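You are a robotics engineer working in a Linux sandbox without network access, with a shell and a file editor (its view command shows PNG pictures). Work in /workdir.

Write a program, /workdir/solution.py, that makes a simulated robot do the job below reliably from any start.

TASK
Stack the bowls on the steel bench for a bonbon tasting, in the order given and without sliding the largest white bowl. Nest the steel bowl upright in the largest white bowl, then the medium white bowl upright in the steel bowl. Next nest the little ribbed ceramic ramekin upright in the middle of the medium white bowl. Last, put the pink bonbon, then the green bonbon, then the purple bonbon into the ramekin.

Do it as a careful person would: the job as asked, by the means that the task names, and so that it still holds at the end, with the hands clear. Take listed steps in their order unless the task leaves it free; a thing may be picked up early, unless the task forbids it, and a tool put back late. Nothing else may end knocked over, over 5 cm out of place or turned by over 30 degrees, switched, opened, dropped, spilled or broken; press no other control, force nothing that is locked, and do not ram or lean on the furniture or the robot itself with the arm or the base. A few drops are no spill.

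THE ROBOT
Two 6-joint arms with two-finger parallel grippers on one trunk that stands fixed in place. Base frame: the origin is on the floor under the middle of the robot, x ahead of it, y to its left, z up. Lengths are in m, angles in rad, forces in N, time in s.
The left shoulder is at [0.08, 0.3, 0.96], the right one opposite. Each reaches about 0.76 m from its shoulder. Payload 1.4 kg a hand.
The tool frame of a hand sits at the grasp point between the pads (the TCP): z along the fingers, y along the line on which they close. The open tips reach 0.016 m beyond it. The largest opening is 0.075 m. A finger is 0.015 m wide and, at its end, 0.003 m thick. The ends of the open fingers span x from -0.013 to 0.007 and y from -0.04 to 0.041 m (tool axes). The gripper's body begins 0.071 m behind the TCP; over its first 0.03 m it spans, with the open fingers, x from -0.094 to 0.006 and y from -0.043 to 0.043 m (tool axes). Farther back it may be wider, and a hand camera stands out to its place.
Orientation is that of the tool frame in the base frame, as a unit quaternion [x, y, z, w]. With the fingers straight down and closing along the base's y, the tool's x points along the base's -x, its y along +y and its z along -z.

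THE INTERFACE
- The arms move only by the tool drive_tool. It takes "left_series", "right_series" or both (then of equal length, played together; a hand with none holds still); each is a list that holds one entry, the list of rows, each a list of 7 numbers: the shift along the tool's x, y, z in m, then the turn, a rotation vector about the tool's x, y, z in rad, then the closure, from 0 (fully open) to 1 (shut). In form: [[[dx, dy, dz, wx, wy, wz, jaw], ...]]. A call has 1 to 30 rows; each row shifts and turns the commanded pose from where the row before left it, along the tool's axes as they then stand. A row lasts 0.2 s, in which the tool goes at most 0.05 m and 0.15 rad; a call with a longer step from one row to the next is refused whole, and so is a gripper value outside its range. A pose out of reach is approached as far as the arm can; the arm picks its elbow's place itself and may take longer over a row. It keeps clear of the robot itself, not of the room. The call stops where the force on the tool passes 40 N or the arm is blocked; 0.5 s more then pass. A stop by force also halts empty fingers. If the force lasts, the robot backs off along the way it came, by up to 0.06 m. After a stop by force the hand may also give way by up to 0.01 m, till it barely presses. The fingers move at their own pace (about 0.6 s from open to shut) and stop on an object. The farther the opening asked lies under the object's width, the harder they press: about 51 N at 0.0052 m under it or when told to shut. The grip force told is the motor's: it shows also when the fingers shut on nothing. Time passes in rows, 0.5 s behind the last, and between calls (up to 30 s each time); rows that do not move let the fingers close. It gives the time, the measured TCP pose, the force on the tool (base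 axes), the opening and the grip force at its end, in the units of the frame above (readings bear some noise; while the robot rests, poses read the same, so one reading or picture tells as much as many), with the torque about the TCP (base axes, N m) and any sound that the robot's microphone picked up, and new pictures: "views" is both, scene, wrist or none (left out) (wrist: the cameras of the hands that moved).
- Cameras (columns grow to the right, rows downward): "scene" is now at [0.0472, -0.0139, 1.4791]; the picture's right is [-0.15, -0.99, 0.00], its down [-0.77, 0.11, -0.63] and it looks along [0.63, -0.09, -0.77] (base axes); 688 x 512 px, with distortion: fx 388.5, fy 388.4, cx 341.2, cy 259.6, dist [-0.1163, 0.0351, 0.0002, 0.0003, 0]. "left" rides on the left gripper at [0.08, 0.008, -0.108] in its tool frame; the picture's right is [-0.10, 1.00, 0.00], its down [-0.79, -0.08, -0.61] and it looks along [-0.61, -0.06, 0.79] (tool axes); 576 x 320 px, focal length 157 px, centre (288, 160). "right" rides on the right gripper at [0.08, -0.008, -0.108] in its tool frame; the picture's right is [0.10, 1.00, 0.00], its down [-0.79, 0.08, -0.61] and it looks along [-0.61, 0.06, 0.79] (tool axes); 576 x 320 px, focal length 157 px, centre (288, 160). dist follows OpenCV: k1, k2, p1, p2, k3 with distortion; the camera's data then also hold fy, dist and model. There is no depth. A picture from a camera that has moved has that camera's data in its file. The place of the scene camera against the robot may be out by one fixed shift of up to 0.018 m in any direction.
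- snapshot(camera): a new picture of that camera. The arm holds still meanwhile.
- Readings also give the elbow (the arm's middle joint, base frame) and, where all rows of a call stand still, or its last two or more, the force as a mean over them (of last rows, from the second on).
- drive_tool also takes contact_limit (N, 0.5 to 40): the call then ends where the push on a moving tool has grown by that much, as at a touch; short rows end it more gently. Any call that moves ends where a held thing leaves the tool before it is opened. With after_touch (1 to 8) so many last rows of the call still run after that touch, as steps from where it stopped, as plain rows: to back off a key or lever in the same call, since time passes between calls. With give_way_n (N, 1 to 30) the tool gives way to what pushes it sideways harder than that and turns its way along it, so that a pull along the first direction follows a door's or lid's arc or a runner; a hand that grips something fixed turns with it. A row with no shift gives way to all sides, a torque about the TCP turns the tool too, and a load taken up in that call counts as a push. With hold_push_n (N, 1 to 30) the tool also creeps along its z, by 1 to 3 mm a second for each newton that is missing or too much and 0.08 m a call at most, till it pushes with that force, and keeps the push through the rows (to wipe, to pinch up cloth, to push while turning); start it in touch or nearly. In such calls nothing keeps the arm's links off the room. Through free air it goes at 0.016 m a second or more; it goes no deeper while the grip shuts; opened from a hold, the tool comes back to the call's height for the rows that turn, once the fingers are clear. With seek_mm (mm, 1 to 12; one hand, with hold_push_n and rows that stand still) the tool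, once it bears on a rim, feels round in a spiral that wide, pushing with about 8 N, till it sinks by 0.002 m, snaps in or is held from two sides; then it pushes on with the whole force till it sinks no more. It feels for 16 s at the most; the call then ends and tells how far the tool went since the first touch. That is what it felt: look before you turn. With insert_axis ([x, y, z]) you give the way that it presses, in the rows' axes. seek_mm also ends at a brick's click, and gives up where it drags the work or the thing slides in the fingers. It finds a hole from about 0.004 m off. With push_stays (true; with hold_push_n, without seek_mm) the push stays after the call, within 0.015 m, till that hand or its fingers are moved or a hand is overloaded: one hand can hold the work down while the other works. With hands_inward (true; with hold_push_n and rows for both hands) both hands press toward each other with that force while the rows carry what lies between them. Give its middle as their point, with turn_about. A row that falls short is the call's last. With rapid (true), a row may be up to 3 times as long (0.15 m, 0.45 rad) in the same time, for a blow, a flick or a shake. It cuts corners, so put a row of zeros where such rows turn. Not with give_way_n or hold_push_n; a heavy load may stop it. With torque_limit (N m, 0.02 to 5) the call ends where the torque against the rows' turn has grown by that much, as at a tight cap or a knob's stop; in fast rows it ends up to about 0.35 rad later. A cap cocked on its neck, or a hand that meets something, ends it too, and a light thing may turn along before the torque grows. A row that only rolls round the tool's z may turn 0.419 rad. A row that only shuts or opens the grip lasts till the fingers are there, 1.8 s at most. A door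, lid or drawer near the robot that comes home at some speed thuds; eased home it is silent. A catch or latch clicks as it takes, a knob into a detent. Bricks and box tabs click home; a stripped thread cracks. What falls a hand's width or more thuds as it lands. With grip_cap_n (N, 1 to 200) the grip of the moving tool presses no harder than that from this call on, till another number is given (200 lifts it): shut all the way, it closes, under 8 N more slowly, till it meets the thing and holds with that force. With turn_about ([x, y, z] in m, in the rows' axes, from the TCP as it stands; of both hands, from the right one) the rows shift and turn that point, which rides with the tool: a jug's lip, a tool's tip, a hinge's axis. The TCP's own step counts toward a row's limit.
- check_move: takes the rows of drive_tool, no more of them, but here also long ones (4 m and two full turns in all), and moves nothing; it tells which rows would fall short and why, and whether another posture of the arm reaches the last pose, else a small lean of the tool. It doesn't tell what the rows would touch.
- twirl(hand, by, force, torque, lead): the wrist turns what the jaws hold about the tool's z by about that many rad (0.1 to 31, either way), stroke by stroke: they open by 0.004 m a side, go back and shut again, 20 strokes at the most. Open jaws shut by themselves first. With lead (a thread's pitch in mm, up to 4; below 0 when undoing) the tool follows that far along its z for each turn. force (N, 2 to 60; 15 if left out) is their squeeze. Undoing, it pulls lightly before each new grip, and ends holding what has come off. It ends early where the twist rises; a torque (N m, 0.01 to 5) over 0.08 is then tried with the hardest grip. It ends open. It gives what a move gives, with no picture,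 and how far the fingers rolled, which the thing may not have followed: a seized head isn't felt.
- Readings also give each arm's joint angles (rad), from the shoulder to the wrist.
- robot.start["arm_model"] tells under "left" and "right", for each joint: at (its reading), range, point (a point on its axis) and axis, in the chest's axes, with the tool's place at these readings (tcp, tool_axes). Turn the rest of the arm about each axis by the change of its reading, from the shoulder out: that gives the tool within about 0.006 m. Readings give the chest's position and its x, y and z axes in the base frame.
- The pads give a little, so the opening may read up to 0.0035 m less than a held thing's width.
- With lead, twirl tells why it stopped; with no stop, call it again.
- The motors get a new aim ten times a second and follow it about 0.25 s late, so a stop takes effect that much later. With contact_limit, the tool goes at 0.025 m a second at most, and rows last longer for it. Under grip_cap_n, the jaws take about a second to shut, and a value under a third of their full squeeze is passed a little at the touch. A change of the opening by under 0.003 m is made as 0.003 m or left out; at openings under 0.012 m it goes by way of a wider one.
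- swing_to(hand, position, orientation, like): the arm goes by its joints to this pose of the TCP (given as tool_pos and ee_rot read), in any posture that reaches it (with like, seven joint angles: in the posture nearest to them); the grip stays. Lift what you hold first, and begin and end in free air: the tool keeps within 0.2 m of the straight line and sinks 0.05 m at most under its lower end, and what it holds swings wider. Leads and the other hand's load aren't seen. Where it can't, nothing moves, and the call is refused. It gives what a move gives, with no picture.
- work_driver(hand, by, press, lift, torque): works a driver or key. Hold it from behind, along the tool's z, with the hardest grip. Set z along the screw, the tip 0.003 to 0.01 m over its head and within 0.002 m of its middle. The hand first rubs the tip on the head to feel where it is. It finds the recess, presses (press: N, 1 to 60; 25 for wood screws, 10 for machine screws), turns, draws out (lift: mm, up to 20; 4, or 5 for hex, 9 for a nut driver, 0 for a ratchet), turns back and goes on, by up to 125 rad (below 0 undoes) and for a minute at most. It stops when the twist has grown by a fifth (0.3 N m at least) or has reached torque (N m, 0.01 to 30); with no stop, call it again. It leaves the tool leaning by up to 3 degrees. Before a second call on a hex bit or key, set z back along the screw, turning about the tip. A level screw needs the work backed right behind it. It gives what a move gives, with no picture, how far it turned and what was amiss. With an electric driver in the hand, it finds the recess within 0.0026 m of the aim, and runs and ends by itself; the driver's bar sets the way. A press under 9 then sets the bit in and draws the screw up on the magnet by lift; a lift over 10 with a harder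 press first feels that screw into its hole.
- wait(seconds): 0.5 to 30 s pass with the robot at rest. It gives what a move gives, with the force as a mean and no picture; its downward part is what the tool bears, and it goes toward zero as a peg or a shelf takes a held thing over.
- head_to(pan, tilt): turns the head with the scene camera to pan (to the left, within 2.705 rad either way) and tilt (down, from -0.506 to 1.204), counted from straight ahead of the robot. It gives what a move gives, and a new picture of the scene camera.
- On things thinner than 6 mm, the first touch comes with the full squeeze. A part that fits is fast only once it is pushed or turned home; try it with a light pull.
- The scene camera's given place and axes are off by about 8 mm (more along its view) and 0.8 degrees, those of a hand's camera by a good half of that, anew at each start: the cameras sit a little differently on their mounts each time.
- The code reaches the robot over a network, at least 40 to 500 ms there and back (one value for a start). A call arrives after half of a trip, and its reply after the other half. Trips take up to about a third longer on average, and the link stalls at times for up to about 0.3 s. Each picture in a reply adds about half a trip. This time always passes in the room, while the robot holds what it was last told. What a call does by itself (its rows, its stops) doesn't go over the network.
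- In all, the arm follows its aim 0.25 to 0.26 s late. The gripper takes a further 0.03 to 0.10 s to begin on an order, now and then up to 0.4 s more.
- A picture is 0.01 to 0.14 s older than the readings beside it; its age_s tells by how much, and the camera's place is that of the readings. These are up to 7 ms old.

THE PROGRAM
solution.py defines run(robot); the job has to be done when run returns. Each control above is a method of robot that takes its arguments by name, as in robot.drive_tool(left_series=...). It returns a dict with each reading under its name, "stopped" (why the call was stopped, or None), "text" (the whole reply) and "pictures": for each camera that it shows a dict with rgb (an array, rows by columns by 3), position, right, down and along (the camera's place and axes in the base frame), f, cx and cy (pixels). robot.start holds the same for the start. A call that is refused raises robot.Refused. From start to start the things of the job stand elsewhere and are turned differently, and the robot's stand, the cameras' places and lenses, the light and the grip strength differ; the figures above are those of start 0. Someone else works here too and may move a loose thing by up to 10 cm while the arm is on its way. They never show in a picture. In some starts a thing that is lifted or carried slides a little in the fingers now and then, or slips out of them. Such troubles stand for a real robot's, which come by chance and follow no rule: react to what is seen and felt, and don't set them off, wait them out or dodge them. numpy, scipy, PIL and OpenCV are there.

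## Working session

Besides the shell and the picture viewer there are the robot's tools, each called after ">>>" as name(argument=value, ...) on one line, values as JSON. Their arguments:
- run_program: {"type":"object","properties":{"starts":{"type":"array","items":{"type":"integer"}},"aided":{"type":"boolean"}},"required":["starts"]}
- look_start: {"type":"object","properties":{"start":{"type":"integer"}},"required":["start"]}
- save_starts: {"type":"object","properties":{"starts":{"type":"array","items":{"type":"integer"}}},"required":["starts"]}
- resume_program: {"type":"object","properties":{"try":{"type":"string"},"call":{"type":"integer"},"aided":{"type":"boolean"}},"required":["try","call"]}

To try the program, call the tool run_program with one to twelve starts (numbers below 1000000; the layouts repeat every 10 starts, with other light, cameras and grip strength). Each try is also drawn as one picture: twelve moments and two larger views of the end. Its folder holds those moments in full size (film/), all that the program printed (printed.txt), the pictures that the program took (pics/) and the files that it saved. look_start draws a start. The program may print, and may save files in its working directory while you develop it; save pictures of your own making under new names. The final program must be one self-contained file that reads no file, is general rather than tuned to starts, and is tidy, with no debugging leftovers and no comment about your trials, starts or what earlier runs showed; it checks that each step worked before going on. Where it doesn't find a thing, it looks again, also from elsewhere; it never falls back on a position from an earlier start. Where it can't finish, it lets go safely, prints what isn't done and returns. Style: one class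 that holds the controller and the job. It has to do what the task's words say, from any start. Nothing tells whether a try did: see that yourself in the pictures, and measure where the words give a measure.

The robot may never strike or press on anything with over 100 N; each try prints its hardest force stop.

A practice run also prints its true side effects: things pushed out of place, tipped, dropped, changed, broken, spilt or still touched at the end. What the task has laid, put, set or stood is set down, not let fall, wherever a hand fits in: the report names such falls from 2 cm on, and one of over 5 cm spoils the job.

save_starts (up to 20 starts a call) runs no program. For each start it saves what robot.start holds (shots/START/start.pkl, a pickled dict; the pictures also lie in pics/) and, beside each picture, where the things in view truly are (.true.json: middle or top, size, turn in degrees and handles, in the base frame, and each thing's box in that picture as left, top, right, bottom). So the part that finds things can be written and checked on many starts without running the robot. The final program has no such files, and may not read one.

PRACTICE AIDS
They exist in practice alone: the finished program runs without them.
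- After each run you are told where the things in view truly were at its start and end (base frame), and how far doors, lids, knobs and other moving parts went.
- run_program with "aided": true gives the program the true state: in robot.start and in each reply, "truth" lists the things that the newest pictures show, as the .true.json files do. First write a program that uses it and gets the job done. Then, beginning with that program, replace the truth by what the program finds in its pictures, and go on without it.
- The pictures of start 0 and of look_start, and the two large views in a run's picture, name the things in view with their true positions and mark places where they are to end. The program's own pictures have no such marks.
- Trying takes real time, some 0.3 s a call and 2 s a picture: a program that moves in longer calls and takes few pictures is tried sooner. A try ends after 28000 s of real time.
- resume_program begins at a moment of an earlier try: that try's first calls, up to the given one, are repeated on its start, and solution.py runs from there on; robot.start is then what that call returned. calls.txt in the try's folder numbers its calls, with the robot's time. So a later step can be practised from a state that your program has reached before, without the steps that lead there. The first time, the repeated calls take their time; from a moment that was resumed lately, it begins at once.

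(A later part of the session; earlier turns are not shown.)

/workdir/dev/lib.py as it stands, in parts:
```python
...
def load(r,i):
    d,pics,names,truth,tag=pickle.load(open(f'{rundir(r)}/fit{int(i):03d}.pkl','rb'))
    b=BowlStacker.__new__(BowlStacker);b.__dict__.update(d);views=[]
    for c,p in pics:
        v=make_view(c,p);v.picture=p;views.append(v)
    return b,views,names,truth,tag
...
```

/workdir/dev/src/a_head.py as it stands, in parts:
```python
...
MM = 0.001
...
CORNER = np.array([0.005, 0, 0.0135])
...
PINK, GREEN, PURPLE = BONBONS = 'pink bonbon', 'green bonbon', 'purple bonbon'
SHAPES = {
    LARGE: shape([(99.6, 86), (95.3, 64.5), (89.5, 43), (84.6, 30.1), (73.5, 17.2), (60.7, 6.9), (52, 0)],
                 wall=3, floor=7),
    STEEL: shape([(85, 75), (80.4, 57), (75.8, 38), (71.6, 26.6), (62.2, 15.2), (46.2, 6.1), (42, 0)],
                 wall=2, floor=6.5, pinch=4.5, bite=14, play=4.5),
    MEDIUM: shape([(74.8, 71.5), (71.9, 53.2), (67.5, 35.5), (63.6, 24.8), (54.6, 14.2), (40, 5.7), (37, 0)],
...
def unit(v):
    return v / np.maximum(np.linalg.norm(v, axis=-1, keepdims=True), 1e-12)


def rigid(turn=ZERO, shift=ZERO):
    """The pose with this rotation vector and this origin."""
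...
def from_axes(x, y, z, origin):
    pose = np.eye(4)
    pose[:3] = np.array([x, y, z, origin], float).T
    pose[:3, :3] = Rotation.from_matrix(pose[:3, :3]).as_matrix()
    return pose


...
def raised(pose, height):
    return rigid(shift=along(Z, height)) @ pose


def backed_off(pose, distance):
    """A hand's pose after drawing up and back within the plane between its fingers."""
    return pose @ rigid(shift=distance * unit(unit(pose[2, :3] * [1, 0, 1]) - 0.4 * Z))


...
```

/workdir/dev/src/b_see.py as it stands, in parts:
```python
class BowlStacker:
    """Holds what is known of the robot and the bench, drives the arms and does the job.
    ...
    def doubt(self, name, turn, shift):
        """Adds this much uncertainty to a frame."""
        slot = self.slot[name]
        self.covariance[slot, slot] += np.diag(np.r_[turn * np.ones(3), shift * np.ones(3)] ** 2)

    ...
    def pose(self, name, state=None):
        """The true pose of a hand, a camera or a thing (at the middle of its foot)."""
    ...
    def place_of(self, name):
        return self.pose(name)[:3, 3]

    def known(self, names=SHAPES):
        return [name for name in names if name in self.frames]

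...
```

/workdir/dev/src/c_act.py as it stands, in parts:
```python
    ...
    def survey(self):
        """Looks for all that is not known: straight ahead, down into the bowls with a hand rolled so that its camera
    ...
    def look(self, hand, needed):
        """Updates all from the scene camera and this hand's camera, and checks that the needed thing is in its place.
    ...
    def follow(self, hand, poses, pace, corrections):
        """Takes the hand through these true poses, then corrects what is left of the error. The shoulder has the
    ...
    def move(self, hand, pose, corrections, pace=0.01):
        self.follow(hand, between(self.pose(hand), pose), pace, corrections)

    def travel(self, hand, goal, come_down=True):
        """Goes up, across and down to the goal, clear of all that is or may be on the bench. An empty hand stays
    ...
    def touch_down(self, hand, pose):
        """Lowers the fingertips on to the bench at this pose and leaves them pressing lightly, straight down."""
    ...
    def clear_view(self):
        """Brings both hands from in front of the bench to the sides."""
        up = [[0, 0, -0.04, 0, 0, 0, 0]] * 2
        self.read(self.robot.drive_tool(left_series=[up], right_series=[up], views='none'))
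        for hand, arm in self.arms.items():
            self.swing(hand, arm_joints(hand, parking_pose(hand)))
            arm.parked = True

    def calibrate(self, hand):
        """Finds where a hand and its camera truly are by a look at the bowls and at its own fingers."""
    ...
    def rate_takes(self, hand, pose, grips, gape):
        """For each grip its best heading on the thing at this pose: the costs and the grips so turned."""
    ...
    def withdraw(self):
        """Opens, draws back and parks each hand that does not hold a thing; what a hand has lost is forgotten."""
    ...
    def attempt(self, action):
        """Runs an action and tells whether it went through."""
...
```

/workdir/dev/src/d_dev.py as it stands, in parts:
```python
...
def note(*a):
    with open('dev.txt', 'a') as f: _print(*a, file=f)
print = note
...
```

```bash
cd /workdir/runs; for d in 01[5-9]* 02[0-2]*; do echo -n "$d: "; python - <<EOF
import pickle,collections
try: L=pickle.load(open('$d/log.pkl','rb'))
except Exception as e: print(e); raise SystemExit
c=collections.Counter()
prev={}
for n,kw,r in L:
    for h in 'left','right':
        s=kw.get(h+'_series')
        if s:
            rows=s[0];cl=[round((1-x[6])*75,1) for x in rows]
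            if cl[-1]<31.5 and (cl[-1]!=prev.get(h) or cl[0]!=cl[-1]):
                c[(len(rows),any(abs(v)>1e-9 for x in rows for v in x[:6]),kw.get('grip_cap_n'),cl[-1] if cl[-1]<20 else '')]+=1
            prev[h]=cl[-1]
print(dict(c.most_common(4)))
EOF
done; ls 021_start22 | head -20; cut -c1-260 021_start22/dev.txt | head -30
```

```text
015_start20: {(1, False, None, ''): 18}
015_start21: {(1, False, None, ''): 18}
015_start22: {(1, False, None, ''): 18}
015_start23: {(1, False, None, ''): 8}
015_start26: {(1, False, None, ''): 12}
015_start27: {(1, False, None, ''): 18}
015_start29: {(1, False, None, ''): 18}
016_start29: [Errno 2] No such file or directory: '016_start29/log.pkl'
017_start21: {(1, False, 4, ''): 18}
017_start22: {(1, False, 4, ''): 18}
017_start23: {(1, False, 4, ''): 17}
017_start26: {(1, False, 4, ''): 2}
017_start27: {(1, False, 4, ''): 18}
017_start29: {(1, False, 4, ''): 18}
018_start23: [Errno 2] No such file or directory: '018_start23/log.pkl'
019_start22: {}
019_start23: {(1, True, 4, ''): 3, (1, True, 2, ''): 3, (1, True, 4, 0.0): 3, (1, True, 2, 0.0): 3}
019_start29: {(1, True, 4, ''): 3, (1, True, 2, ''): 3, (1, True, 4, 0.0): 3, (1, True, 2, 0.0): 3}
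020_start21: {(2, False, None, ''): 69}
020_start22: {(2, False, None, ''): 68}
020_start23: {(2, False, None, ''): 59}
020_start29: {(2, False, None, ''): 70}
021_start22: {(1, False, 1.5, ''): 109}
021_start23: {(1, False, 1.5, ''): 96}
021_start29: {(1, False, 1.5, ''): 98}
022_start22: {(1, False, 2, ''): 272, (1, False, None, ''): 2}
022_start23: {(1, False, 2, ''): 227, (1, False, None, ''): 3}
022_start29: {(1, False, 2, ''): 247, (1, False, None, ''): 12}
calls.txt
dev.txt
film
film.png
log.pkl
pics
printed.txt
solution.py
[  7    10s]     jaws r 75.0 -> 74.9 F 0.1 moved [-0.0  0.1  0.0]
[  8    16s]     move r to [ 462.6 -130.2 1080.1] miss [-0.9  0.3  0.0] 0.5deg lean 0 calls 1 bias [ 0 -3  5 -6  0 -2]
[ 11    19s]     jaws r 44.0 -> 43.9 F 0.1 moved [-0.5 -0.3 -0.9]
[ 12    23s]     move r to [ 513.5 -290.5  986.8] miss [-0.5  0.3  0.2] 0.4deg lean 0 calls 1 bias [-1  0  2 -4  0  0]
[ 16    27s]     move r to [ 513.8 -289.3  947.0] miss [ 0.1 -0.0  1.4] 0.2deg lean 0 calls 2 bias [ 1 -1  4 -6  3  3]
[ 19    30s]     move r to [ 515.3 -287.0  923.2] miss [ 0.6  0.1 -0.0] 0.3deg lean 0 calls 1 bias [ 2  0  2 -2  4  2]
[ 20    32s]     move r to [ 515.3 -287.0  912.2] miss [ 0.7 -1.5  5.1] 0.4deg lean 0 calls 1 bias [  3  -1  14 -14   2   0]
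[ 21    33s]     ease, moved [ 0.0 -0.5  0.2] bias [1.8 7.2 6.8 0.9 6.6 1.4]
[ 23    33s]     CLOSED IN along 1.2 side -2.0 up 0.6
SER pin 26  28.4/1.9 27.4/4.2 27.7/4.0 27.1/10.3 27.4/4.2 27.7/2.3 28.1/1.8 28.4/0.9 27.1/4.1 27.7/2.2 28.1/1.7 26.7/4.2
[ 48    66s]     jaws r 44.0 -> 43.6 F 0.0 moved [ 1.4 -0.9  0.1]
[ 49    68s]     move r to [ 513.8 -293.9  967.8] miss [ 0.5  0.7 -3.3] 0.2deg lean 0 calls 1 bias [ 1  1 -5  5  3 -1]
[ 50    69s]     jaws r 44.0 -> 43.6 F 0.1 moved [-0.0 -0.1  0.2]
[ 51    71s]     move r to [ 508.9 -294.6  986.6] miss [ 0.7  0.2 -1.4] 0.3deg lean 0 calls 1 bias [ 0 -3 -1  4  1 -2]
[ 55    75s]     move r to [ 513.6 -290.2  946.9] miss [-0.8 -0.6  0.6] 0.2deg lean 0 calls 2 bias [ 1  0  3 -2  2  4]
[ 60    80s]     move r to [ 515.8 -287.5  923.1] miss [ 0.2 -0.1 -0.8] 0.3deg lean 0 calls 3 bias [ 3 -2 -6  2  3  2]
[ 61    82s]     move r to [ 515.8 -287.5  912.1] miss [0.6 0.0 5.5] 0.3deg lean 0 calls 1 bias [ 2  1  1 -6  1  1]
[ 62    83s]     ease, moved [-0.1 -0.2  0.4] bias [ 3.0  5.5 -1.3  5.0  5.0  1.8]
[ 64    83s]     CLOSED IN along 1.3 side -0.4 up 0.8
   !! 80 drive_tool stopped in row 1 (right hand): the held thing left the tool; the commanded pose is now the measured one {}
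SER pin 26  27.7/1.8 27.4/2.7 27.1/3.2 27.7/1.4 26.7/4.4 27.4/3.0 27.7/1.5 20.8/20.3! 25.4/0.1 25.4/0.1
[ 86   119s]     jaws r 44.0 -> 44.6 F 0.0 moved [ 0.2 -0.1 -0.0]
[ 87   120s]     move r to [ 510.1 -290.6  967.8] miss [0.7 1.1 0.6] 0.3deg lean 0 calls 1 bias [ 2 -1 -6  3  2 -2]
[ 88   121s]     jaws r 44.0 -> 44.6 F 0.0 moved [-0.0  0.0  0.1]
[ 89   123s]     move r to [ 509.5 -295.1  986.5] miss [0.6 1.1 2.8] 0.7deg lean 0 calls 1 bias [ 0  4 -9  8  0 -4]
[ 92   126s]     move r to [ 511.3 -286.2  946.8] miss [ 0.3 -1.2  0.6] 0.4deg lean 0 calls 1 bias [ 1  3 -6  5  0  1]
[ 96   130s]     move r to [ 513.2 -283.1  923.0] miss [ 0.3 -0.5  1.0] 0.1deg lean 0 calls 2 bias [ 0  3 -4  3  2  0]
[ 97   132s]     move r to [ 513.2 -283.1  912.0] miss [1.1 0.2 5.6] 0.5deg lean 0 calls 1 bias [-1  5  3 -4 -1  0]
[ 98   133s]     ease, moved [-0.1 -0.2  0.4] bias [ 0.1  9.7  0.3  6.3  4.0 -0.1]
[100   133s]     CLOSED IN along 1.4 side -0.7 up 0.8
```

```bash
cd /workdir/runs; grep -h ^SER 021*/dev.txt | cut -c1-200; sed -n '/^class Exp/,$p' 019_start23/solution.py | head -40; grep -hv '^\[' 019_start23/dev.txt 019_start29/dev.txt | cut -c1-330 | head -30
```

```text
SER pin 26  28.4/1.9 27.4/4.2 27.7/4.0 27.1/10.3 27.4/4.2 27.7/2.3 28.1/1.8 28.4/0.9 27.1/4.1 27.7/2.2 28.1/1.7 26.7/4.2
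SER pin 26  27.7/1.8 27.4/2.7 27.1/3.2 27.7/1.4 26.7/4.4 27.4/3.0 27.7/1.5 20.8/20.3! 25.4/0.1 25.4/0.1
SER pin 26  31.4/2.0 30.4/1.0 24.4/0.4 28.7/1.0 25.7/0.2 30.4/1.3 24.4/0.0 30.7/1.5 25.7/0.4 27.1/0.1
SER gre 26  26.1/8.9 26.7/3.9 28.1/1.6 28.1/1.1 27.1/3.6 27.1/5.1 28.1/0.7 26.7/11.8 28.1/1.0 27.1/4.1 28.1/10.3 28.1/1.0
SER gre 26  27.4/5.7 27.4/2.4 27.1/3.8 26.1/9.2 27.1/3.7! 26.4/1.9! 26.4/0.0 24.8/2.4 25.4/1.4 24.8/2.6 25.1/2.1 25.1/3.6
SER gre 26  28.1/1.0 27.7/2.3 27.4/3.3 26.1/8.7 26.4/10.9 27.1/4.6 27.4/3.1 28.1/1.7 27.1/4.2 27.4/2.3 28.1/1.6 26.7/5.4
SER gre 26  26.7/4.6 27.4/2.3 27.1/3.1 26.4/10.1 27.1/4.1 26.7/5.2 27.4/3.1 27.7/2.1 26.7/5.2 27.1/3.2 27.7/2.3 26.7/5.4
SER pur 26  28.1/1.2 26.7/2.6 27.1/2.0 27.4/1.9 26.4/3.9! 27.1/3.7 28.1/0.8 27.7/3.0 26.7/4.9 26.4/3.0 27.7/0.9 28.1/1.3
SER pur 26  28.1/0.8 28.1/2.3 28.1/1.5 26.1/0.0! 25.1/0.0
SER pur 26  25.1/5.0 26.4/1.9! 25.4/4.8 28.7/1.2 26.4/2.5 26.7/1.6 25.4/5.5 25.7/3.0 26.4/1.6 26.7/1.9 25.7/3.9 26.4/3.2
SER pin 26  26.0/9.9 27.2/2.7 28.0/1.7 26.8/5.2 26.8/5.1 27.2/3.0 27.6/1.7 26.4/5.1 26.4/6.2 27.2/3.7 27.6/2.7 28.0/1.6
SER pin 26  38.0/1.5 28.4/1.6 28.0/2.8 28.0/1.5 27.2/5.7 27.6/3.2 28.0/2.0 28.0/1.1 26.4/5.4 27.2/2.9 26.4/6.0! 26.4/5.4
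SER pin 26  26.0/0.1! 26.8/0.0
SER gre 26  27.2/5.0 27.2/2.8 28.0/1.7 26.8/5.5 26.8/4.9 27.2/3.7 27.6/2.2 26.8/5.7 25.6/0.1 26.4/0.1
SER gre 26  28.8/1.6 27.6/4.6 28.4/2.7 28.8/2.5 29.2/1.8 28.0/4.9 28.4/3.4 28.8/1.7 28.8/2.2 28.0/4.7 28.8/3.0 28.8/1.7
SER gre 26  28.4/2.8 27.2/4.9 27.6/1.4 26.4/5.2 28.0/1.7 27.2/2.4 27.6/1.6 26.4/5.0 27.2/1.9 27.2/1.8 27.6/0.9 26.4/3.7
SER gre 26  28.4/1.5 27.2/2.1 26.4/5.3 26.0/4.6 26.8/3.2 27.2/2.4 26.8/4.1 26.4/2.8 26.4/3.9 25.6/6.8! 25.6/6.0 28.0/0.8
SER pur 26  34.4/1.9 34.4/1.3 28.8/2.7 35.2/1.8 34.8/1.8 34.8/1.1 28.4/3.0 28.8/1.7 28.4/3.1 27.2/2.6 27.6/2.6 26.8/5.6
SER pur 26  34.8/1.6 34.8/0.9 34.8/1.4 26.8/10.5 26.4/0.2 26.4/0.0
SER pur 26  25.2/7.7 26.4/0.1 24.8/1.8 25.6/0.6 26.0/0.2 26.8/0.0
SER pin 26  27.2/6.1 27.5/3.3 27.8/2.4 26.7/6.2 26.7/5.2 27.2/3.2 27.0/3.3 27.5/2.4 27.0/2.8 27.2/2.2 27.5/1.1 26.2/4.6
SER pin 26  26.7/2.4 26.5/3.4! 26.7/1.9 26.5/3.0 26.2/4.5! 26.2/8.3 27.0/2.3 27.0/1.5 26.0/4.6 26.5/2.9 27.0/1.8 26.0/5.4
SER pin 26  38.2/1.4 38.2/1.0 38.2/1.4 38.2/1.0 38.2/1.2 38.2/1.3 38.2/1.8 38.2/0.8 38.0/1.0 38.0/0.4 34.5/1.8 31.8/2.2
SER gre 47  28.8/2.2 27.8/4.8 28.3/3.4 28.8/2.6 29.0/1.1 28.0/4.1 28.5/3.0 29.0/1.6 29.0/1.3 28.0/5.2 28.5/3.1 28.8/1.9
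SER gre 47  28.5/3.1 27.5/4.7 27.5/4.7 28.8/1.4 28.3/2.6 28.0/4.1 28.5/2.3 28.8/1.8 28.5/2.9 27.5/4.8 27.2/4.0 28.5/1.5
SER gre 47  28.3/3.1 27.2/5.3 28.0/4.0 28.5/2.7 28.8/0.5 26.5/8.2 27.0/0.0 27.0/0.1
SER gre 47  26.2/0.3 24.5/0.7 24.5/0.6 25.3/0.1 26.2/0.0
SER pur 26  26.7/2.0 27.0/1.6 25.5/2.2 25.7/1.2 26.0/1.6 27.0/0.1 25.3/1.3 25.5/0.8 25.5/1.3 26.5/0.1 26.5/0.0
SER pur 26  30.7/0.7 27.5/4.2 28.3/3.4 28.5/1.7 28.5/1.1 26.5/8.3 24.3/0.0 24.3/0.1
SER pur 26  25.7/2.1 26.7/0.1 25.0/3.3 25.3/1.8 26.2/0.1 26.2/0.1
class Exp(Dev):
    def update(s, views, hands=()): return BowlStacker.update(s, views, hands)
    def work(s):
        s.clear_view(); s.survey(); hand, name = 'right', PINK; arm = s.arms[hand]
        s.calibrate(hand)
        grips, lean = grips_on(SHAPES[name]); c, g = s.rate_takes(hand, s.pose(name), grips, 0.046); g = g[(c + 0.2 * np.arange(len(c))).argmin()]
        s.set_jaws(hand, 0.046); s.close_in(hand, name, g)
        s.move(hand, raised(s.pose(name) @ g, 0.002), 2)
        s.set_jaws(hand, 0.02, grip_cap_n=3); w = arm.opening * 1e3; note('W', w, arm.squeeze); s.set_jaws(hand, 0.04)
        R = s.robot; sg = [1]
        def rows(mm, n, tiny):
            out = []
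            for _ in range(n):
                sg[0] *= -1; out.append([0, 0, 0, 0, 0, 0.002 * sg[0] * tiny, 1 - mm / 75])
            return out
        rd = lambda r: f"{r['right_opening'] * 1e3:.1f}/{r['right_gripper_force']:.1f}" + '!' * bool(r['stopped'])
        for rep in range(3):
            for n in range(1, 7):
                for cap, to, start in (4, w - 2, 40), (2, w - 2, 40), (4, 0, 40), (2, 0, 40), (1, 0, 40), (200, w - 0.5, w + 4.5):
                    r0 = R.drive_tool(right_series=[rows(start + (rep - 1) * (cap < 200), 1, 0)], views='none')
                    r = R.drive_tool(right_series=[rows(to, n, 1)], views='none', grip_cap_n=cap); r2 = R.wait(seconds=1.2)
                    note(f"M cap {cap} to {'w' if to else 0} n {n} dt {r['time'] - r0['time']:.1f} {rd(r0)} {rd(r)} {rd(r2)}")
        s.set_jaws(hand, 0.046)
Dev = Exp
W 28.8 3.7
M cap 4 to w n 1 dt 1.3 39.6/0.0 28.4/4.0 28.4/4.5
M cap 2 to w n 1 dt 1.4 39.2/0.1 28.0/4.3 28.0/4.7
M cap 4 to 0 n 1 dt 1.3 39.2/0.1 28.0/5.1 28.0/5.4
M cap 2 to 0 n 1 dt 1.3 38.8/0.0 28.0/5.6 28.0/5.4
M cap 1 to 0 n 1 dt 1.4 39.2/0.1 28.0/5.3 27.2/5.1
M cap 200 to w n 1 dt 0.8 33.2/0.0 28.4/0.8 28.4/1.2
M cap 4 to w n 2 dt 1.0 39.2/0.1 28.4/10.9 27.2/4.9
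M cap 2 to w n 2 dt 1.1 39.2/0.0 28.4/5.3 28.0/2.7
M cap 4 to 0 n 2 dt 1.0 38.8/0.0 28.0/6.6 27.2/4.2
M cap 2 to 0 n 2 dt 1.0 39.2/0.1 28.0/4.1 28.0/2.3
M cap 1 to 0 n 2 dt 1.0 38.8/0.0 28.0/5.4 27.6/4.0
M cap 200 to w n 2 dt 1.0 33.6/0.1 28.8/0.6 28.8/0.7
M cap 4 to w n 3 dt 1.2 38.4/0.1 27.2/5.9 26.8/5.4
M cap 2 to w n 3 dt 1.2 38.8/0.0 27.6/3.8 27.6/3.5
M cap 4 to 0 n 3 dt 1.2 38.4/0.0 27.2/6.9 26.8/6.4
M cap 2 to 0 n 3 dt 1.2 38.8/0.0 27.2/5.7 27.2/5.8
M cap 1 to 0 n 3 dt 1.2 39.2/0.0 27.2/5.6 26.8/5.6
M cap 200 to w n 3 dt 1.2 33.6/0.1 28.8/0.0 28.8/0.0
   !! 85 drive_tool stopped in row 4 (right hand): the held thing left the tool; the commanded pose is now the measured one {}
M cap 4 to w n 4 dt 2.2 38.8/0.0 26.8/5.2! 26.8/5.5
M cap 2 to w n 4 dt 1.4 38.4/0.1 27.2/2.4 27.2/3.6
M cap 4 to 0 n 4 dt 1.5 39.2/0.1 26.4/14.0 26.4/6.5
M cap 2 to 0 n 4 dt 1.4 38.4/0.1 27.2/2.9 27.2/3.3
M cap 1 to 0 n 4 dt 1.4 39.2/0.0 27.2/6.4 26.8/4.8
M cap 200 to w n 4 dt 1.6 32.8/0.0 28.0/1.2 28.0/0.5
   !! 103 drive_tool stopped in row 5 (right hand): the held thing left the tool; the commanded pose is now the measured one {}
M cap 4 to w n 5 dt 1.7 39.2/0.1 26.8/3.9! 26.8/4.2
   !! 106 drive_tool stopped in row 5 (right hand): the held thing left the tool; the commanded pose is now the measured one {}
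M cap 2 to w n 5 dt 1.6 38.8/0.0 26.8/4.3! 26.8/4.7
```

```bash
cd /workdir/runs; sed -n '/def trial/,/def work/p' 015_start21/solution.py | grep -n "set_jaws\|st()" | head; sed -n '/def work/,$p' 015_start21/solution.py | grep trial; for d in 015*; do echo $d; grep -h ^TRIAL $d/dev.txt | sed -e 's/TRIAL //; s/pitch//; s/ rel.*mv/ mv/; s/tilt.*lost//' | cut -c1-110; done | head -130; grep -h "M cap 200" 019*/dev.txt | cut -c14-80 | paste - - -
```

```text
5:        s.set_jaws(hand, 0.044)
12:        def st(): return f" {arm.opening * 1e3:.1f}/{arm.squeeze:.1f}"
14:        s.set_jaws(hand, to * MM); o = st()
15:        s.send(hand, [arm.command] * 3); o += st(); r1 = rel(); t1 = t2 = t3 = s.robot.truth[name]
19:                s.move(hand, raised(here, 0.014), 0); o += st(); t2 = t3 = s.robot.truth[name]
22:                    s.follow(hand, w, 0.025, 0); o += st(); s.read(s.robot.wait(seconds=20)); o += st(); s.send(hand, [arm.command]); t3 = s.robot.truth[name]
27:        s.set_jaws(hand, 0.044)
    def trial(s, hand, name, pitch, e, to):
                s.trial('left', name, [20, 29, 38][rnd.integers(3)] + 6 * (name == GREEN), [-10, -7, -4, -1, 2][(i + k) % 5], 26.3)
015_start20
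pur l  38 e -10 to 26.3 mv 1 lift 0 0  0 o 26.0/0.0 26.0/0.1
pur l  38 e -7 to 26.3 mv 3 lift 0 0  0 o 26.0/0.2 26.0/0.3
pur l  20 e -4 to 26.3 mv 1 lift 14 22  0 o 26.8/4.3 26.8/4.5 26.8/4.6 26.8/4.4 26.8/4.3
pur l  29 e -1 to 26.3 mv 0 lift 12 17  0 o 26.8/4.8 26.8/5.2 26.8/5.3 26.8/5.1 26.8/5.1
gre l  26 e 2 to 26.3 mv -0 lift 13 15  0 o 26.4/2.9 26.4/2.7 26.4/2.2 26.4/1.9 26.4/1.9
gre l  26 e -10 to 26.3 mv 0 lift 11 17  0 o 26.6/1.4 26.6/0.9 26.6/1.2 26.6/1.7 26.4/1.3
pur l  38 e 2 to 26.3 mv -1 lift 1 1  0 o 26.4/0.6 26.4/0.0
gre l  44 e -10 to 26.3 mv 0 lift 9 17  0 o 26.4/0.9 26.4/1.4 26.4/1.3 26.4/1.1 26.4/1.2
gre l  35 e -7 to 26.3 mv 0 lift 12 17  0 o 27.4/5.1 27.4/5.2 27.4/5.1 27.4/4.2 27.4/5.3
pur l  29 e -4 to 26.3 mv 0 lift 16 18  0 o 27.2/3.8 27.2/4.3 27.2/4.0 27.2/3.9 27.2/3.7
pur l  38 e -1 to 26.3 mv 0 lift 12 16  0 o 26.8/4.1 26.8/3.9 26.8/4.6 26.8/4.9 26.8/3.4
pur l  38 e 2 to 26.3 mv -2 lift 1 1  0 o 25.8/0.1 26.0/0.3
pur l  38 e -10 to 26.3 mv 0 lift 0 0  0 o 25.8/0.1 25.8/0.1
gre l  26 e -7 to 26.3 mv -1 lift 13 20  0 o 26.8/3.6 26.8/3.7 26.8/4.2 26.8/3.9 26.6/4.2
015_start21
pur l  32 e -7 to 26.3 mv 0 lift 0 0  0 o 26.1/0.0 26.1/0.0
pur l  35 e 2 to 26.3 mv 0 lift 0 0  0 o 26.4/0.2 26.4/0.1
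gre l  26 e -10 to 26.3 mv 16 lift 0 0  0 o 26.7/0.0 26.7/0.1
pur l  35 e -4 to 26.3 mv 2 lift 14 17  0 o 25.8/3.4 25.8/3.1 25.8/3.4 25.8/3.7 25.8/3.4
pur l  35 e -1 to 26.3 mv 1 lift 23 21  0 o 26.1/1.9 26.1/1.6 26.1/1.4 26.1/1.4 26.1/0.8
pur l  35 e 2 to 26.3 mv 0 lift 0 0  0 o 26.1/0.0 26.1/0.0
pur l  35 e -10 to 26.3 mv 1 lift 0 0  0 o 26.1/0.2 26.1/0.7
gre l  35 e -7 to 26.3 mv -1 lift 11 18  0 o 26.7/3.5 26.7/3.4 26.7/3.5 26.7/4.0 26.7/4.0
pur l  38 e -1 to 26.3 mv -1 lift 9 17  0 o 26.7/4.1 26.7/4.0 26.7/4.6 26.7/4.5 26.7/3.9
pur l  35 e -10 to 26.3 mv 0 lift 0 0  0 o 26.1/0.8 26.1/0.2
pur l  35 e -7 to 26.3 mv 0 lift 0 0  0 o 26.1/0.0 26.1/0.1
gre l  26 e -4 to 26.3 mv 1 lift 17 17  1 o 26.7/3.7 26.7/4.1 26.7/3.3
gre l  44 e -1 to 26.3 mv -2 lift 0 0  0 o 26.1/0.5 26.1/0.1
015_start22
pur l  29 e -4 to 26.3 mv 3 lift 13 19  0 o 26.4/1.4 26.4/1.7 26.4/1.6 26.4/1.9 26.4/1.9
pur l  20 e -1 to 26.3 mv -0 lift 18 15  0 o 27.1/2.7 27.1/3.5 27.1/3.5 27.1/2.9 27.1/3.4
pur l  29 e 2 to 26.3 mv 0 lift 0 0  0 o 26.1/0.3 26.1/0.1
pur l  29 e -10 to 26.3 mv 0 lift 0 0  0 o 26.1/0.1 26.1/0.1
gre l  26 e -7 to 26.3 mv 0 lift 15 17  0 o 26.7/3.7 26.7/4.0 26.7/3.9 26.7/4.2 26.7/4.7
pur l  20 e -1 to 26.3 mv 1 lift 0 0  0 o 26.1/0.3 26.1/0.1
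pur l  20 e 2 to 26.3 mv 0 lift 0 0  0 o 26.1/0.1 26.1/0.0
pur l  20 e -10 to 26.3 mv 0 lift 0 0  0 o 26.1/0.0 26.1/0.3
pur l  38 e -7 to 26.3 mv 1 lift 12 20  0 o 26.4/1.8 26.4/2.1 26.4/1.9 26.4/1.6 26.4/2.1
gre l  35 e -4 to 26.3 mv 0 lift 0 0  0 o 26.4/0.2 26.4/0.1
gre l  35 e -1 to 26.3 mv 0 lift 0 0  0 o 26.4/0.1 26.4/0.0
pur l  29 e 2 to 26.3 mv 0 lift 13 20  0 o 26.7/8.2 26.7/8.0 26.7/8.0 26.7/7.7 26.7/7.9
pur l  38 e -10 to 26.3 mv 0 lift 0 0  0 o 26.7/0.0 26.7/0.1
pur l  29 e -4 to 26.3 mv 1 lift 0 0  0 o 26.4/1.4 26.4/1.2 26.4/0.0
gre l  35 e -1 to 26.3 mv -1 lift 0 0  0 o 26.4/0.0 26.4/0.0
gre l  44 e 2 to 26.3 mv 0 lift 0 0  0 o 26.4/0.1 26.4/0.2
015_start23
pur l  29 e -1 to 26.3 mv -2 lift 12 20  0 o 27.2/5.7 27.2/5.4 26.8/4.2 26.4/3.1 26.4/3.1
pur l  20 e 2 to 26.3 mv 38 lift -811 -811  0 o 26.8/1.4 26.8/1.3 26.4/0.1
gre l  44 e -1 to 26.3 mv 0 lift 0 0  0 o 26.0/0.1 26.0/0.0
gre l  26 e -1 to 26.3 mv 0 lift 0 0  0 o 26.0/0.3 26.0/0.1
gre l  35 e 2 to 26.3 mv 0 lift 0 0  0 o 26.0/0.1 26.0/0.0
gre l  44 e 2 to 26.3 mv 0 lift 0 0  0 o 26.4/0.0 26.4/0.2
gre l  35 e -10 to 26.3 mv -0 lift 0 0  0 o 26.0/0.1 26.0/0.1
015_start26
pur l  29 e -7 to 26.3 mv 1 lift 0 0  0 o 26.1/0.7 26.1/0.3
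pur l  38 e -4 to 26.3 mv 1 lift 13 20  0 o 26.7/3.7 26.7/3.6 26.7/2.9 26.7/3.3 26.7/2.8
pur l  29 e -1 to 26.3 mv 0 lift 0 0  0 o 26.7/0.1 26.7/0.0
pur l  20 e 2 to 26.3 mv 0 lift 0 0  0 o 26.7/0.1 26.7/0.0
pur l  20 e -1 to 26.3 mv 1 lift 13 16  0 o 25.7/7.5 25.7/7.2 25.7/7.2 25.7/6.7 25.7/6.9
pur l  38 e 2 to 26.3 mv -1 lift 0 0  0 o 26.7/0.1 26.7/0.0
pur l  29 e -10 to 26.3 mv 2 lift 0 0  0 o 24.1/1.5 27.1/0.1
pur l  20 e -1 to 26.3 mv 1 lift 18 17  0 o 27.1/3.5 27.1/3.8 27.1/3.6 27.1/3.7 27.1/3.8
pur l  38 e 2 to 26.3 mv -0 lift 0 0  0 o 26.1/1.1 26.1/1.2 25.7/0.1
015_start27
pur l  23 e -4 to 26.3 mv 1 lift 13 18  0 o 26.4/2.2 26.4/2.4 26.4/1.9 26.4/1.7 26.4/1.4
pur l  29 e -1 to 26.3 mv -2 lift 0 0  0 o 26.4/0.2 26.4/0.2
pur l  29 e -10 to 26.3 mv 1 lift 0 0  0 o 26.4/1.1 26.4/0.8 26.0/0.2
gre l  44 e -7 to 26.3 mv 1 lift 10 15  0 o 26.7/4.5 26.7/3.7 26.7/4.7 26.7/4.0 26.7/3.8
gre l  35 e -4 to 26.3 mv 0 lift 14 18  0 o 25.4/6.5 25.4/6.5 25.4/6.9 25.4/6.2 25.4/6.6
pur l  26 e -1 to 26.3 mv -7 lift 0 0  0 o 26.7/0.1 26.7/0.1
pur l  38 e 2 to 26.3 mv -3 lift 0 0  0 o 26.4/0.0 26.4/0.1
pur l  29 e -10 to 26.3 mv 1 lift 1 1  0 o 26.7/0.8 26.7/0.5
gre l  26 e -1 to 26.3 mv 0 lift 7 12  0 o 26.7/8.3 26.7/8.1 26.7/8.5 26.7/9.4 26.4/8.5
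pur l  23 e 2 to 26.3 mv -2 lift 0 0  0 o 26.7/0.1 26.7/0.2
pur l  29 e -10 to 26.3 mv 4 lift 0 0  0 o 24.5/0.9 27.3/0.2
pur l  23 e -7 to 26.3 mv 14 lift 0 0  0 o 26.4/0.2 26.4/0.0
pur l  38 e -4 to 26.3 mv 2 lift 0 0  0 o 26.4/0.6 26.4/0.8 26.4/0.0
gre l  26 e 2 to 26.3 mv -1 lift 0 0  0 o 26.7/0.0 26.7/0.1
015_start29
pur l  29 e 2 to 26.3 mv -1 lift 12 20  0 o 26.7/3.8 26.7/3.9 26.7/4.1 26.7/3.5 26.7/4.1
pur l  29 e -10 to 26.3 mv 0 lift 0 0  0 o 26.0/0.7 26.0/0.9 25.7/0.0
pur l  20 e -7 to 26.3 mv 1 lift 12 12  0 o 26.0/1.0 26.0/1.6 26.0/1.5 26.0/1.2 26.0/1.2
pur l  38 e -4 to 26.3 mv 3 lift 0 0  0 o 26.0/0.0 26.0/0.1
gre l  50 e -1 to 26.3 mv 1 lift 8 19  0 o 27.0/4.0 27.0/4.3 27.0/4.5 27.0/4.2 27.0/3.6
gre l  50 e 2 to 26.3 mv 0 lift 7 7  1 o 26.5/3.1 26.5/2.9 26.5/3.7 26.5/2.8 26.5/2.9
pur l  20 e -10 to 26.3 mv 1 lift 13 16  0 o 26.7/1.2 26.7/1.2 26.7/1.1 26.7/0.9 26.7/1.1
pur l  20 e -7 to 26.3 mv 0 lift 0 0  0 o 26.7/0.2 26.7/0.1
pur l  29 e -1 to 26.3 mv 0 lift 0 0  0 o 26.7/0.0 26.7/0.0
gre l  47 e 2 to 26.3 mv -1 lift 0 0  0 o 26.7/0.0 26.7/0.0
pur l  38 e -7 to 26.3 mv -0 lift 0 0  0 o 26.5/0.5 26.5/0.1
pur l  20 e -4 to 26.3 mv 0 lift 0 0  0 o 26.5/0.0 26.5/0.0
pur l  29 e -1 to 26.3 mv 1 lift 0 0  0 o 27.2/0.1 27.2/0.0
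pur l  29 e 2 to 26.3 mv -0 lift 0 0  0 o 26.5/0.0 26.2/0.0
gre l  44 e -10 to 26.3 mv 1 lift 0 0  0 o 26.2/0.0 26.2/0.1
gre l  44 e -7 to 26.3 mv 0 lift 0 0  0 o 26.2/0.1 26.2/0.1
w n 1 dt 0.8 33.2/0.0 28.4/0.8 28.4/1.2	w n 2 dt 1.0 33.6/0.1 28.8/0.6 28.8/0.7	w n 3 dt 1.2 33.6/0.1 28.8/0.0 28.8/0.0
w n 4 dt 1.6 32.8/0.0 28.0/1.2 28.0/0.5	w n 5 dt 1.6 33.2/0.0 28.4/0.2 28.4/0.1	w n 6 dt 1.8 33.6/0.1 28.4/0.1 28.4/0.1
w n 1 dt 0.8 33.6/0.0 28.4/0.1 28.4/0.0	w n 2 dt 1.0 33.2/0.0 28.4/0.0 28.4/0.1	w n 3 dt 1.7 33.2/0.0 28.4/0.1 28.4/0.0
w n 4 dt 1.4 32.8/0.0 28.0/0.1 28.0/0.0	w n 5 dt 1.6 33.6/0.0 28.8/0.0 28.8/0.1	w n 6 dt 1.8 33.6/0.0 28.4/0.0 28.4/0.1
w n 1 dt 1.3 33.6/0.0 28.8/0.1 28.8/0.0	w n 2 dt 1.0 33.2/0.0 28.4/0.0 28.4/0.2	w n 3 dt 1.2 33.6/0.1 28.8/0.0 28.8/0.0
w n 4 dt 1.4 33.6/0.1 28.8/0.1 28.8/0.1	w n 5 dt 1.6 33.6/0.1 28.0/0.1 28.0/0.0	w n 6 dt 1.8 32.8/0.0 28.0/0.1 28.0/0.0
w n 1 dt 1.5 32.3/0.0 27.8/3.1 27.8/2.8	w n 2 dt 1.1 32.8/0.0 26.5/6.5 26.5/6.1	w n 3 dt 1.3 32.8/0.0 26.5/6.9 26.5/5.9
w n 4 dt 1.5 32.5/0.1 27.5/0.2 27.5/0.2	w n 5 dt 1.8 32.5/0.0 27.5/0.1 27.5/0.1	w n 6 dt 2.0 32.5/0.1 27.5/0.0 27.5/0.0
w n 1 dt 1.4 32.5/0.1 27.5/0.0 27.5/0.0	w n 2 dt 1.1 32.5/0.0 27.5/0.0 27.5/0.1	w n 3 dt 1.3 32.5/0.1 27.5/0.1 27.5/0.1
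w n 4 dt 1.5 32.5/0.0 27.5/0.1 27.5/0.1	w n 5 dt 1.7 32.8/0.1 27.8/0.0 27.8/0.0	w n 6 dt 1.9 32.0/0.1 27.0/0.0 27.0/0.1
w n 1 dt 0.9 32.0/0.1 27.0/0.0 27.0/0.0	w n 2 dt 1.2 32.0/0.0 27.0/0.0 27.0/0.1	w n 3 dt 1.3 32.5/0.0 27.5/0.1 27.5/0.1
w n 4 dt 1.6 32.5/0.1 27.5/0.0 27.5/0.0	w n 5 dt 1.8 32.8/0.0 27.8/0.0 27.8/0.1	w n 6 dt 2.0 32.8/0.0 27.8/0.0 27.8/0.0
```

```bash
cd /workdir; cat > solution.py <<'EOF'
import numpy as np, pickle
def run(robot):
    rnd = np.random.default_rng(int(robot.start['left_joint angles'][0] * 1e3 + robot.start['right_tool_pos'][1] * -1e4) % 9999)
    log = []; sg = [1]
    def go(mm, tiny=0, n=1, **o):
        sg[0] *= -1
        rows = lambda m: [[[0, 0, 0, 0, 0, 0.002 * sg[0] * tiny * (-1) ** i, 1 - m / 75] for i in range(n)]]
        r = robot.drive_tool(left_series=rows(mm[0]), right_series=rows(mm[1]), views='none', **o)
        return r['time'], r['left_opening'] * 1e3, r['right_opening'] * 1e3, r['left_gripper_force'], r['right_gripper_force']
    schemes = [(3.3, 0), (5, 0), (8, 0), (13, 0), (18, 0), (3.3, 1), (5, 1), (13, 1)]
    for i in range(168):
        step, tiny = schemes[i % len(schemes)]
        to = rnd.uniform(26.5, 28.5, 2)
        a = go(to + step); b = go(to, tiny); c = go(to, 1, 2) if i % 24 < 8 else None
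        log.append((step, tiny, to, a, b, c))
    pickle.dump(log, open('grip.pkl', 'wb'))
EOF
```

```text
(no output)
```

>>> run_program(starts=[22,23,29], aided=true)

```text
start 22: the program ran to its end; ended at 479 s after 392 calls; force stops 0; side effects: none; picture: runs/024_start22/film.png
truly, at the start (base frame, m): mixing bowl middle [0.687, -0.357, 0.938], turned 92.0 degrees; mixing bowl middle [0.64, -0.06, 0.943], turned 0.0 degrees; weighing bowl middle [0.685, 0.137, 0.935], turned -83.0 degrees; ramekin middle [0.565, 0.283, 0.923], turned 87.0 degrees; heart bonbon middle [0.515, -0.287, 0.907], turned -93.0 degrees; pointed bonbon middle [0.516, 0.179, 0.912], turned 179.0 degrees; domed bonbon middle [0.527, 0.072, 0.909], turned 162.0 degrees; round bonbon middle [0.6, 0.48, 0.91], turned 0.0 degrees; domed bonbon middle [0.829, 0.385, 0.913], turned -100.0 degrees; open gift box middle [0.84, 0.23, 0.916], turned -90.0 degrees
truly, at the end (base frame, m): mixing bowl middle [0.687, -0.357, 0.938], turned 92.0 degrees; mixing bowl middle [0.64, -0.06, 0.943], turned 0.0 degrees; weighing bowl middle [0.685, 0.137, 0.935], turned -83.0 degrees; ramekin middle [0.565, 0.283, 0.923], turned 87.0 degrees; heart bonbon middle [0.515, -0.287, 0.907], turned -93.0 degrees; pointed bonbon middle [0.516, 0.179, 0.912], turned 179.0 degrees; domed bonbon middle [0.527, 0.072, 0.909], turned 162.0 degrees; round bonbon middle [0.6, 0.48, 0.91], turned 0.0 degrees; domed bonbon middle [0.829, 0.385, 0.913], turned -100.0 degrees; open gift box middle [0.84, 0.23, 0.916], turned -90.0 degrees

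start 23: the program ran to its end; ended at 412 s after 392 calls; force stops 0; side effects: none; picture: runs/024_start23/film.png
truly, at the start (base frame, m): mixing bowl middle [0.675, -0.392, 0.938], turned 83.0 degrees; mixing bowl middle [0.584, -0.062, 0.943], turned 102.0 degrees; weighing bowl middle [0.64, 0.16, 0.935], turned 0.0 degrees; ramekin middle [0.587, 0.397, 0.923], turned -20.0 degrees; heart bonbon middle [0.601, -0.262, 0.907], turned 163.0 degrees; pointed bonbon middle [0.599, 0.286, 0.912], turned 10.0 degrees; domed bonbon middle [0.518, 0.139, 0.909], turned 81.0 degrees; round bonbon middle [0.6, 0.48, 0.91], turned 0.0 degrees; domed bonbon middle [0.829, 0.385, 0.913], turned -100.0 degrees; open gift box middle [0.84, 0.23, 0.916], turned -90.0 degrees
truly, at the end (base frame, m): mixing bowl middle [0.675, -0.392, 0.938], turned 83.0 degrees; mixing bowl middle [0.584, -0.062, 0.943], turned 102.0 degrees; weighing bowl middle [0.64, 0.16, 0.935], turned 0.0 degrees; ramekin middle [0.587, 0.397, 0.923], turned -20.0 degrees; heart bonbon middle [0.601, -0.262, 0.907], turned 163.0 degrees; pointed bonbon middle [0.599, 0.286, 0.912], turned 10.0 degrees; domed bonbon middle [0.518, 0.139, 0.909], turned 81.0 degrees; round bonbon middle [0.6, 0.48, 0.91], turned 0.0 degrees; domed bonbon middle [0.829, 0.385, 0.913], turned -100.0 degrees

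start 29: the program ran to its end; ended at 463 s after 392 calls; force stops 0; side effects: none; picture: runs/024_start29/film.png
truly, at the start (base frame, m): mixing bowl middle [0.648, -0.429, 0.938], turned -72.0 degrees; mixing bowl middle [0.64, -0.11, 0.943], turned 0.0 degrees; weighing bowl middle [0.64, 0.11, 0.935], turned 0.0 degrees; ramekin middle [0.567, 0.324, 0.923], turned 75.0 degrees; heart bonbon middle [0.524, -0.238, 0.907], turned 177.0 degrees; pointed bonbon middle [0.634, 0.218, 0.912], turned -79.0 degrees; domed bonbon middle [0.517, 0.081, 0.909], turned -146.0 degrees; round bonbon middle [0.6, 0.43, 0.91], turned 0.0 degrees; domed bonbon middle [0.829, 0.335, 0.913], turned -100.0 degrees; domed bonbon middle [0.828, 0.397, 0.913], turned -105.0 degrees
truly, at the end (base frame, m): mixing bowl middle [0.648, -0.429, 0.938], turned -72.0 degrees; mixing bowl middle [0.64, -0.11, 0.943], turned 0.0 degrees; weighing bowl middle [0.64, 0.11, 0.935], turned 0.0 degrees; ramekin middle [0.567, 0.324, 0.923], turned 75.0 degrees; heart bonbon middle [0.524, -0.238, 0.907], turned 177.0 degrees; pointed bonbon middle [0.634, 0.218, 0.912], turned -79.0 degrees; domed bonbon middle [0.517, 0.081, 0.909], turned -146.0 degrees; round bonbon middle [0.6, 0.43, 0.91], turned 0.0 degrees; domed bonbon middle [0.829, 0.335, 0.913], turned -100.0 degrees; domed bonbon middle [0.828, 0.397, 0.913], turned -105.0 degrees
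```

```bash
cd /workdir/dev; cat > ga.py <<'EOF'
import pickle,glob,numpy as np,collections,sys
np.set_printoptions(precision=1,suppress=True,linewidth=200)
E=collections.defaultdict(list);O=[];C=[]
for d in sorted(glob.glob(f'../runs/{sys.argv[1]}*')):
    L=pickle.load(open(d+'/grip.pkl','rb'))
    for step,tiny,to,a,b,c in L:
        for k in 0,1:
            E[step,tiny].append((b[1+k]-to[k],a[1+k]-to[k]-step,b[0]-a[0],b[3+k]))
            if c: C.append((b[1+k]-to[k],c[1+k]-to[k]))
for k,v in E.items():
    v=np.array(v);big=np.abs(v[:,0])>.75
    print(k,len(v),'mean %.2f sd %.2f'%(v[~big,0].mean(),v[~big,0].std()),'dt',np.percentile(v[:,2],[5,50,95]),'outliers (err, start err, dt)',v[big,:3].round(1).tolist())
C=np.array(C);print(len(C),C[(np.abs(C)>.75).any(1)].round(1).tolist())
EOF
python ga.py 024
```

```text
(3.3, 0) 126 mean -0.05 sd 0.29 dt [0.8 1.3 1.5] outliers (err, start err, dt) [[-1.1, -1.6, 1.3], [1.4, -1.9, 0.8], [-1.2, -1.5, 1.5]]
(5, 0) 126 mean -0.05 sd 0.31 dt [0.8 1.1 1.2] outliers (err, start err, dt) []
(8, 0) 126 mean -0.09 sd 0.30 dt [1.  1.1 1.2] outliers (err, start err, dt) []
(13, 0) 126 mean -0.04 sd 0.27 dt [1.  1.1 1.2] outliers (err, start err, dt) []
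(18, 0) 126 mean -0.04 sd 0.32 dt [1.  1.1 1.4] outliers (err, start err, dt) []
(3.3, 1) 126 mean -0.01 sd 0.30 dt [0.8 1.4 1.5] outliers (err, start err, dt) [[-1.0, -1.4, 1.5], [1.4, -1.9, 1.4], [-1.2, -1.5, 1.5]]
(5, 1) 126 mean -0.04 sd 0.30 dt [0.9 1.3 1.5] outliers (err, start err, dt) []
(13, 1) 126 mean -0.04 sd 0.31 dt [0.8 1.3 1.5] outliers (err, start err, dt) []
336 [[1.4, 1.4]]
```

```bash
cd /workdir/dev; cat > src/x_exp3.py <<'EOF'

class Exp(Dev):
    out = ''
    def update(s, views, hands=()): return BowlStacker.update(s, views, hands)
    def fit(s, views, names):
        r = super().fit(views, [n for n in names if n not in BOWLS[1:] or not s.only])
        for n in s.known(names): r.setdefault(n, SimpleNamespace(cameras=set(), missed=False, gone=False, support=0, weight=0))
        return r
    only = False
    def set_jaws(s, hand, opening, **o):
        arm = s.arms[hand]
        try: BowlStacker.set_jaws(s, hand, opening, **o)
        except RuntimeError: s.out += '!'
        if opening < .029: s.out += f' {opening * 1e3:.1f}:{arm.opening * 1e3:.1f}/{arm.squeeze:.1f}' + '*' * int(arm.opening < opening - .0008)
    def pinch(s, hand, narrowest):
        arm, opening = s.arms[hand], 0.0284
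        while opening > narrowest:
            s.set_jaws(hand, opening)
            if arm.squeeze > 2.2: return True
            opening -= np.clip((3.2 - arm.squeeze) / 2000, 0.0005, 0.0012)
            s.set_jaws(hand, 0.034)
    def series(s, hand, name, count, pitch):
        arm = s.arms[hand]; s.tag = name
        for p in np.radians(np.arange(pitch, 66, 3)):
            cos, sin = np.cos(p), np.sin(p); x, z = -sin * Z - cos * Y, -cos * Z + sin * Y
            g = from_axes(x, np.cross(z, x), z, 3 * MM * Z - SHAPES[name].aim * Y) @ rigid(shift=-CORNER)
            c, g = s.rate_takes(hand, s.pose(name), g[None], 0.046); g = g[0]
            if c[0] < 1.9 or np.isfinite(c[0]) and p > 0.8: break
        s.set_jaws(hand, 0.046)
        s.travel(hand, backed_off(s.pose(name) @ g, 0.05)); s.look(hand, name)
        s.move(hand, backed_off(s.pose(name) @ g, 0.03), 1, 0.015); s.look(hand, name)
        s.touch_down(hand, s.pose(name) @ g); s.look(hand, None)
        a = unit(g[:3, 2] * [1, 1, 0]); m = (s.place_of(hand) - (s.pose(name) @ g)[:3, 3]) * 1e3
        s.out = f'{m @ a:.1f} {m[2]:.1f} ['; t0 = s.robot.truth[name]
        for k in range(count):
            if k: s.set_jaws(hand, 0.046 if k % 2 else 0.034); s.out += ' |'
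            if not s.pinch(hand, 0.0235): break
        here = s.pose(hand); t3 = s.robot.truth[name]
        if arm.squeeze > 2:
            try:
                up = raised(here, 0.016); side = np.cross(Z, a)
                s.follow(hand, [up] + [rigid(shift=side * k) @ up for k in (.012, -.012, .012, -.012, 0)], 0.025, 0)
            except RuntimeError: s.out += ' STOP'
            t3 = s.robot.truth[name]; s.out += f' ] {arm.opening * 1e3:.1f}/{arm.squeeze:.1f}'
            s.attempt(lambda: s.move(hand, here, 0))
        mv = (np.array(t3['centre']) - t0['centre']) * 1e3
        note('SER', name[:3], f'{np.degrees(p):.0f}', s.out, f'mv {mv @ a:.0f} {mv[2]:.0f}')
        s.set_jaws(hand, 0.044); s.move(hand, backed_off(s.pose(hand), 0.05), 0, 0.02); s.doubt(name, 0, np.array([0.006, 0.006, 0]))
    def work(s):
        s.clear_view(); s.survey()
        for hand, name, n in ('right', PINK, 3), ('left', GREEN, 4), ('left', PURPLE, 4):
            for i in range(n):
                try:
                    if not s.arms[hand].calibrated: s.calibrate(hand)
                    s.only = True
                    if name not in s.frames: s.withdraw(); s.survey()
                    if name not in s.frames or s.place_of(name)[0] < 0.505: continue
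                    s.series(hand, name, 5, (26, 32)[i % 2] if name == PURPLE else (38, 44)[i % 2])
                except (RuntimeError, s.robot.Refused) as e:
                    note('ERR', e); s.attempt(lambda: s.set_jaws(hand, 0.044)); s.attempt(s.withdraw)
        s.withdraw()
Dev = Exp
EOF
cat src/a_head.py src/b_see.py src/c_act.py src/d_dev.py src/x_exp3.py > ../solution.py; python -m py_compile ../solution.py; rm -rf ../__pycache__
python - <<'EOF'
import pickle,glob,numpy as np
R=[]
for d in sorted(glob.glob('../runs/024*')):
    L=pickle.load(open(d+'/grip.pkl','rb'))
    for p,(step,tiny,to,a,b,c) in zip(L,L[1:]):
        if step==3.3:
            for k in 0,1:
                ch=to[k]+3.3-p[2][k]
                if ch<3.1: R.append((ch,a[1+k]-p[2][k]))
R=np.array(sorted(R));print(R.round(1).tolist())
EOF
```

```text
[[1.7, -0.2], [1.7, 0.2], [1.7, 0.2], [1.9, 0.5], [1.9, 0.4], [2.1, 0.2], [2.1, 3.1], [2.1, 2.5], [2.1, 3.2], [2.1, 3.1], [2.1, 3.2], [2.1, 2.8], [2.1, 3.2], [2.2, 3.1], [2.2, 3.3], [2.2, 2.4], [2.3, 3.1], [2.3, 3.3], [2.3, 3.3], [2.3, 3.2], [2.3, 3.5], [2.4, 2.9], [2.4, 3.0], [2.4, 2.5], [2.4, 2.8], [2.4, 3.3], [2.4, 3.0], [2.4, 3.1], [2.4, 2.6], [2.4, 3.5], [2.4, 2.7], [2.4, 3.2], [2.4, 2.6], [2.4, 3.2], [2.5, 2.6], [2.5, 2.6], [2.5, 2.4], [2.5, 2.8], [2.5, 3.1], [2.5, 2.5], [2.5, 2.7], [2.5, 3.0], [2.5, 2.9], [2.5, 3.4], [2.5, 2.9], [2.6, 3.2], [2.6, 3.4], [2.6, 2.7], [2.6, 2.4], [2.6, 3.0], [2.6, 3.2], [2.6, 3.0], [2.6, 2.9], [2.6, 3.2], [2.6, 3.2], [2.6, 3.1], [2.6, 2.8], [2.6, 3.1], [2.7, 3.1], [2.7, 3.0], [2.7, 3.0], [2.7, 2.9], [2.7, 2.8], [2.7, 3.2], [2.8, 2.8], [2.8, 3.5], [2.8, 3.2], [2.8, 3.4], [2.8, 2.6], [2.8, 2.6], [2.8, 3.2], [2.8, 3.1], [2.8, 3.4], [2.9, 2.8], [2.9, 3.4], [2.9, 2.4], [2.9, 2.7], [2.9, 2.4], [2.9, 3.1], [2.9, 3.1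], [2.9, 2.6], [2.9, 3.2], [2.9, 3.1], [2.9, 2.9], [2.9, 2.6], [2.9, 3.3], [2.9, 2.5], [2.9, 2.6], [3.0, 3.4], [3.0, 2.6], [3.0, 3.0], [3.0, 2.5], [3.0, 3.2], [3.0, 3.3], [3.0, 3.3], [3.0, 2.6], [3.0, 3.1], [3.1, 3.3], [3.1, 3.1], [3.1, 3.3], [3.1, 3.0], [3.1, 2.8], [3.1, 2.9]]
```

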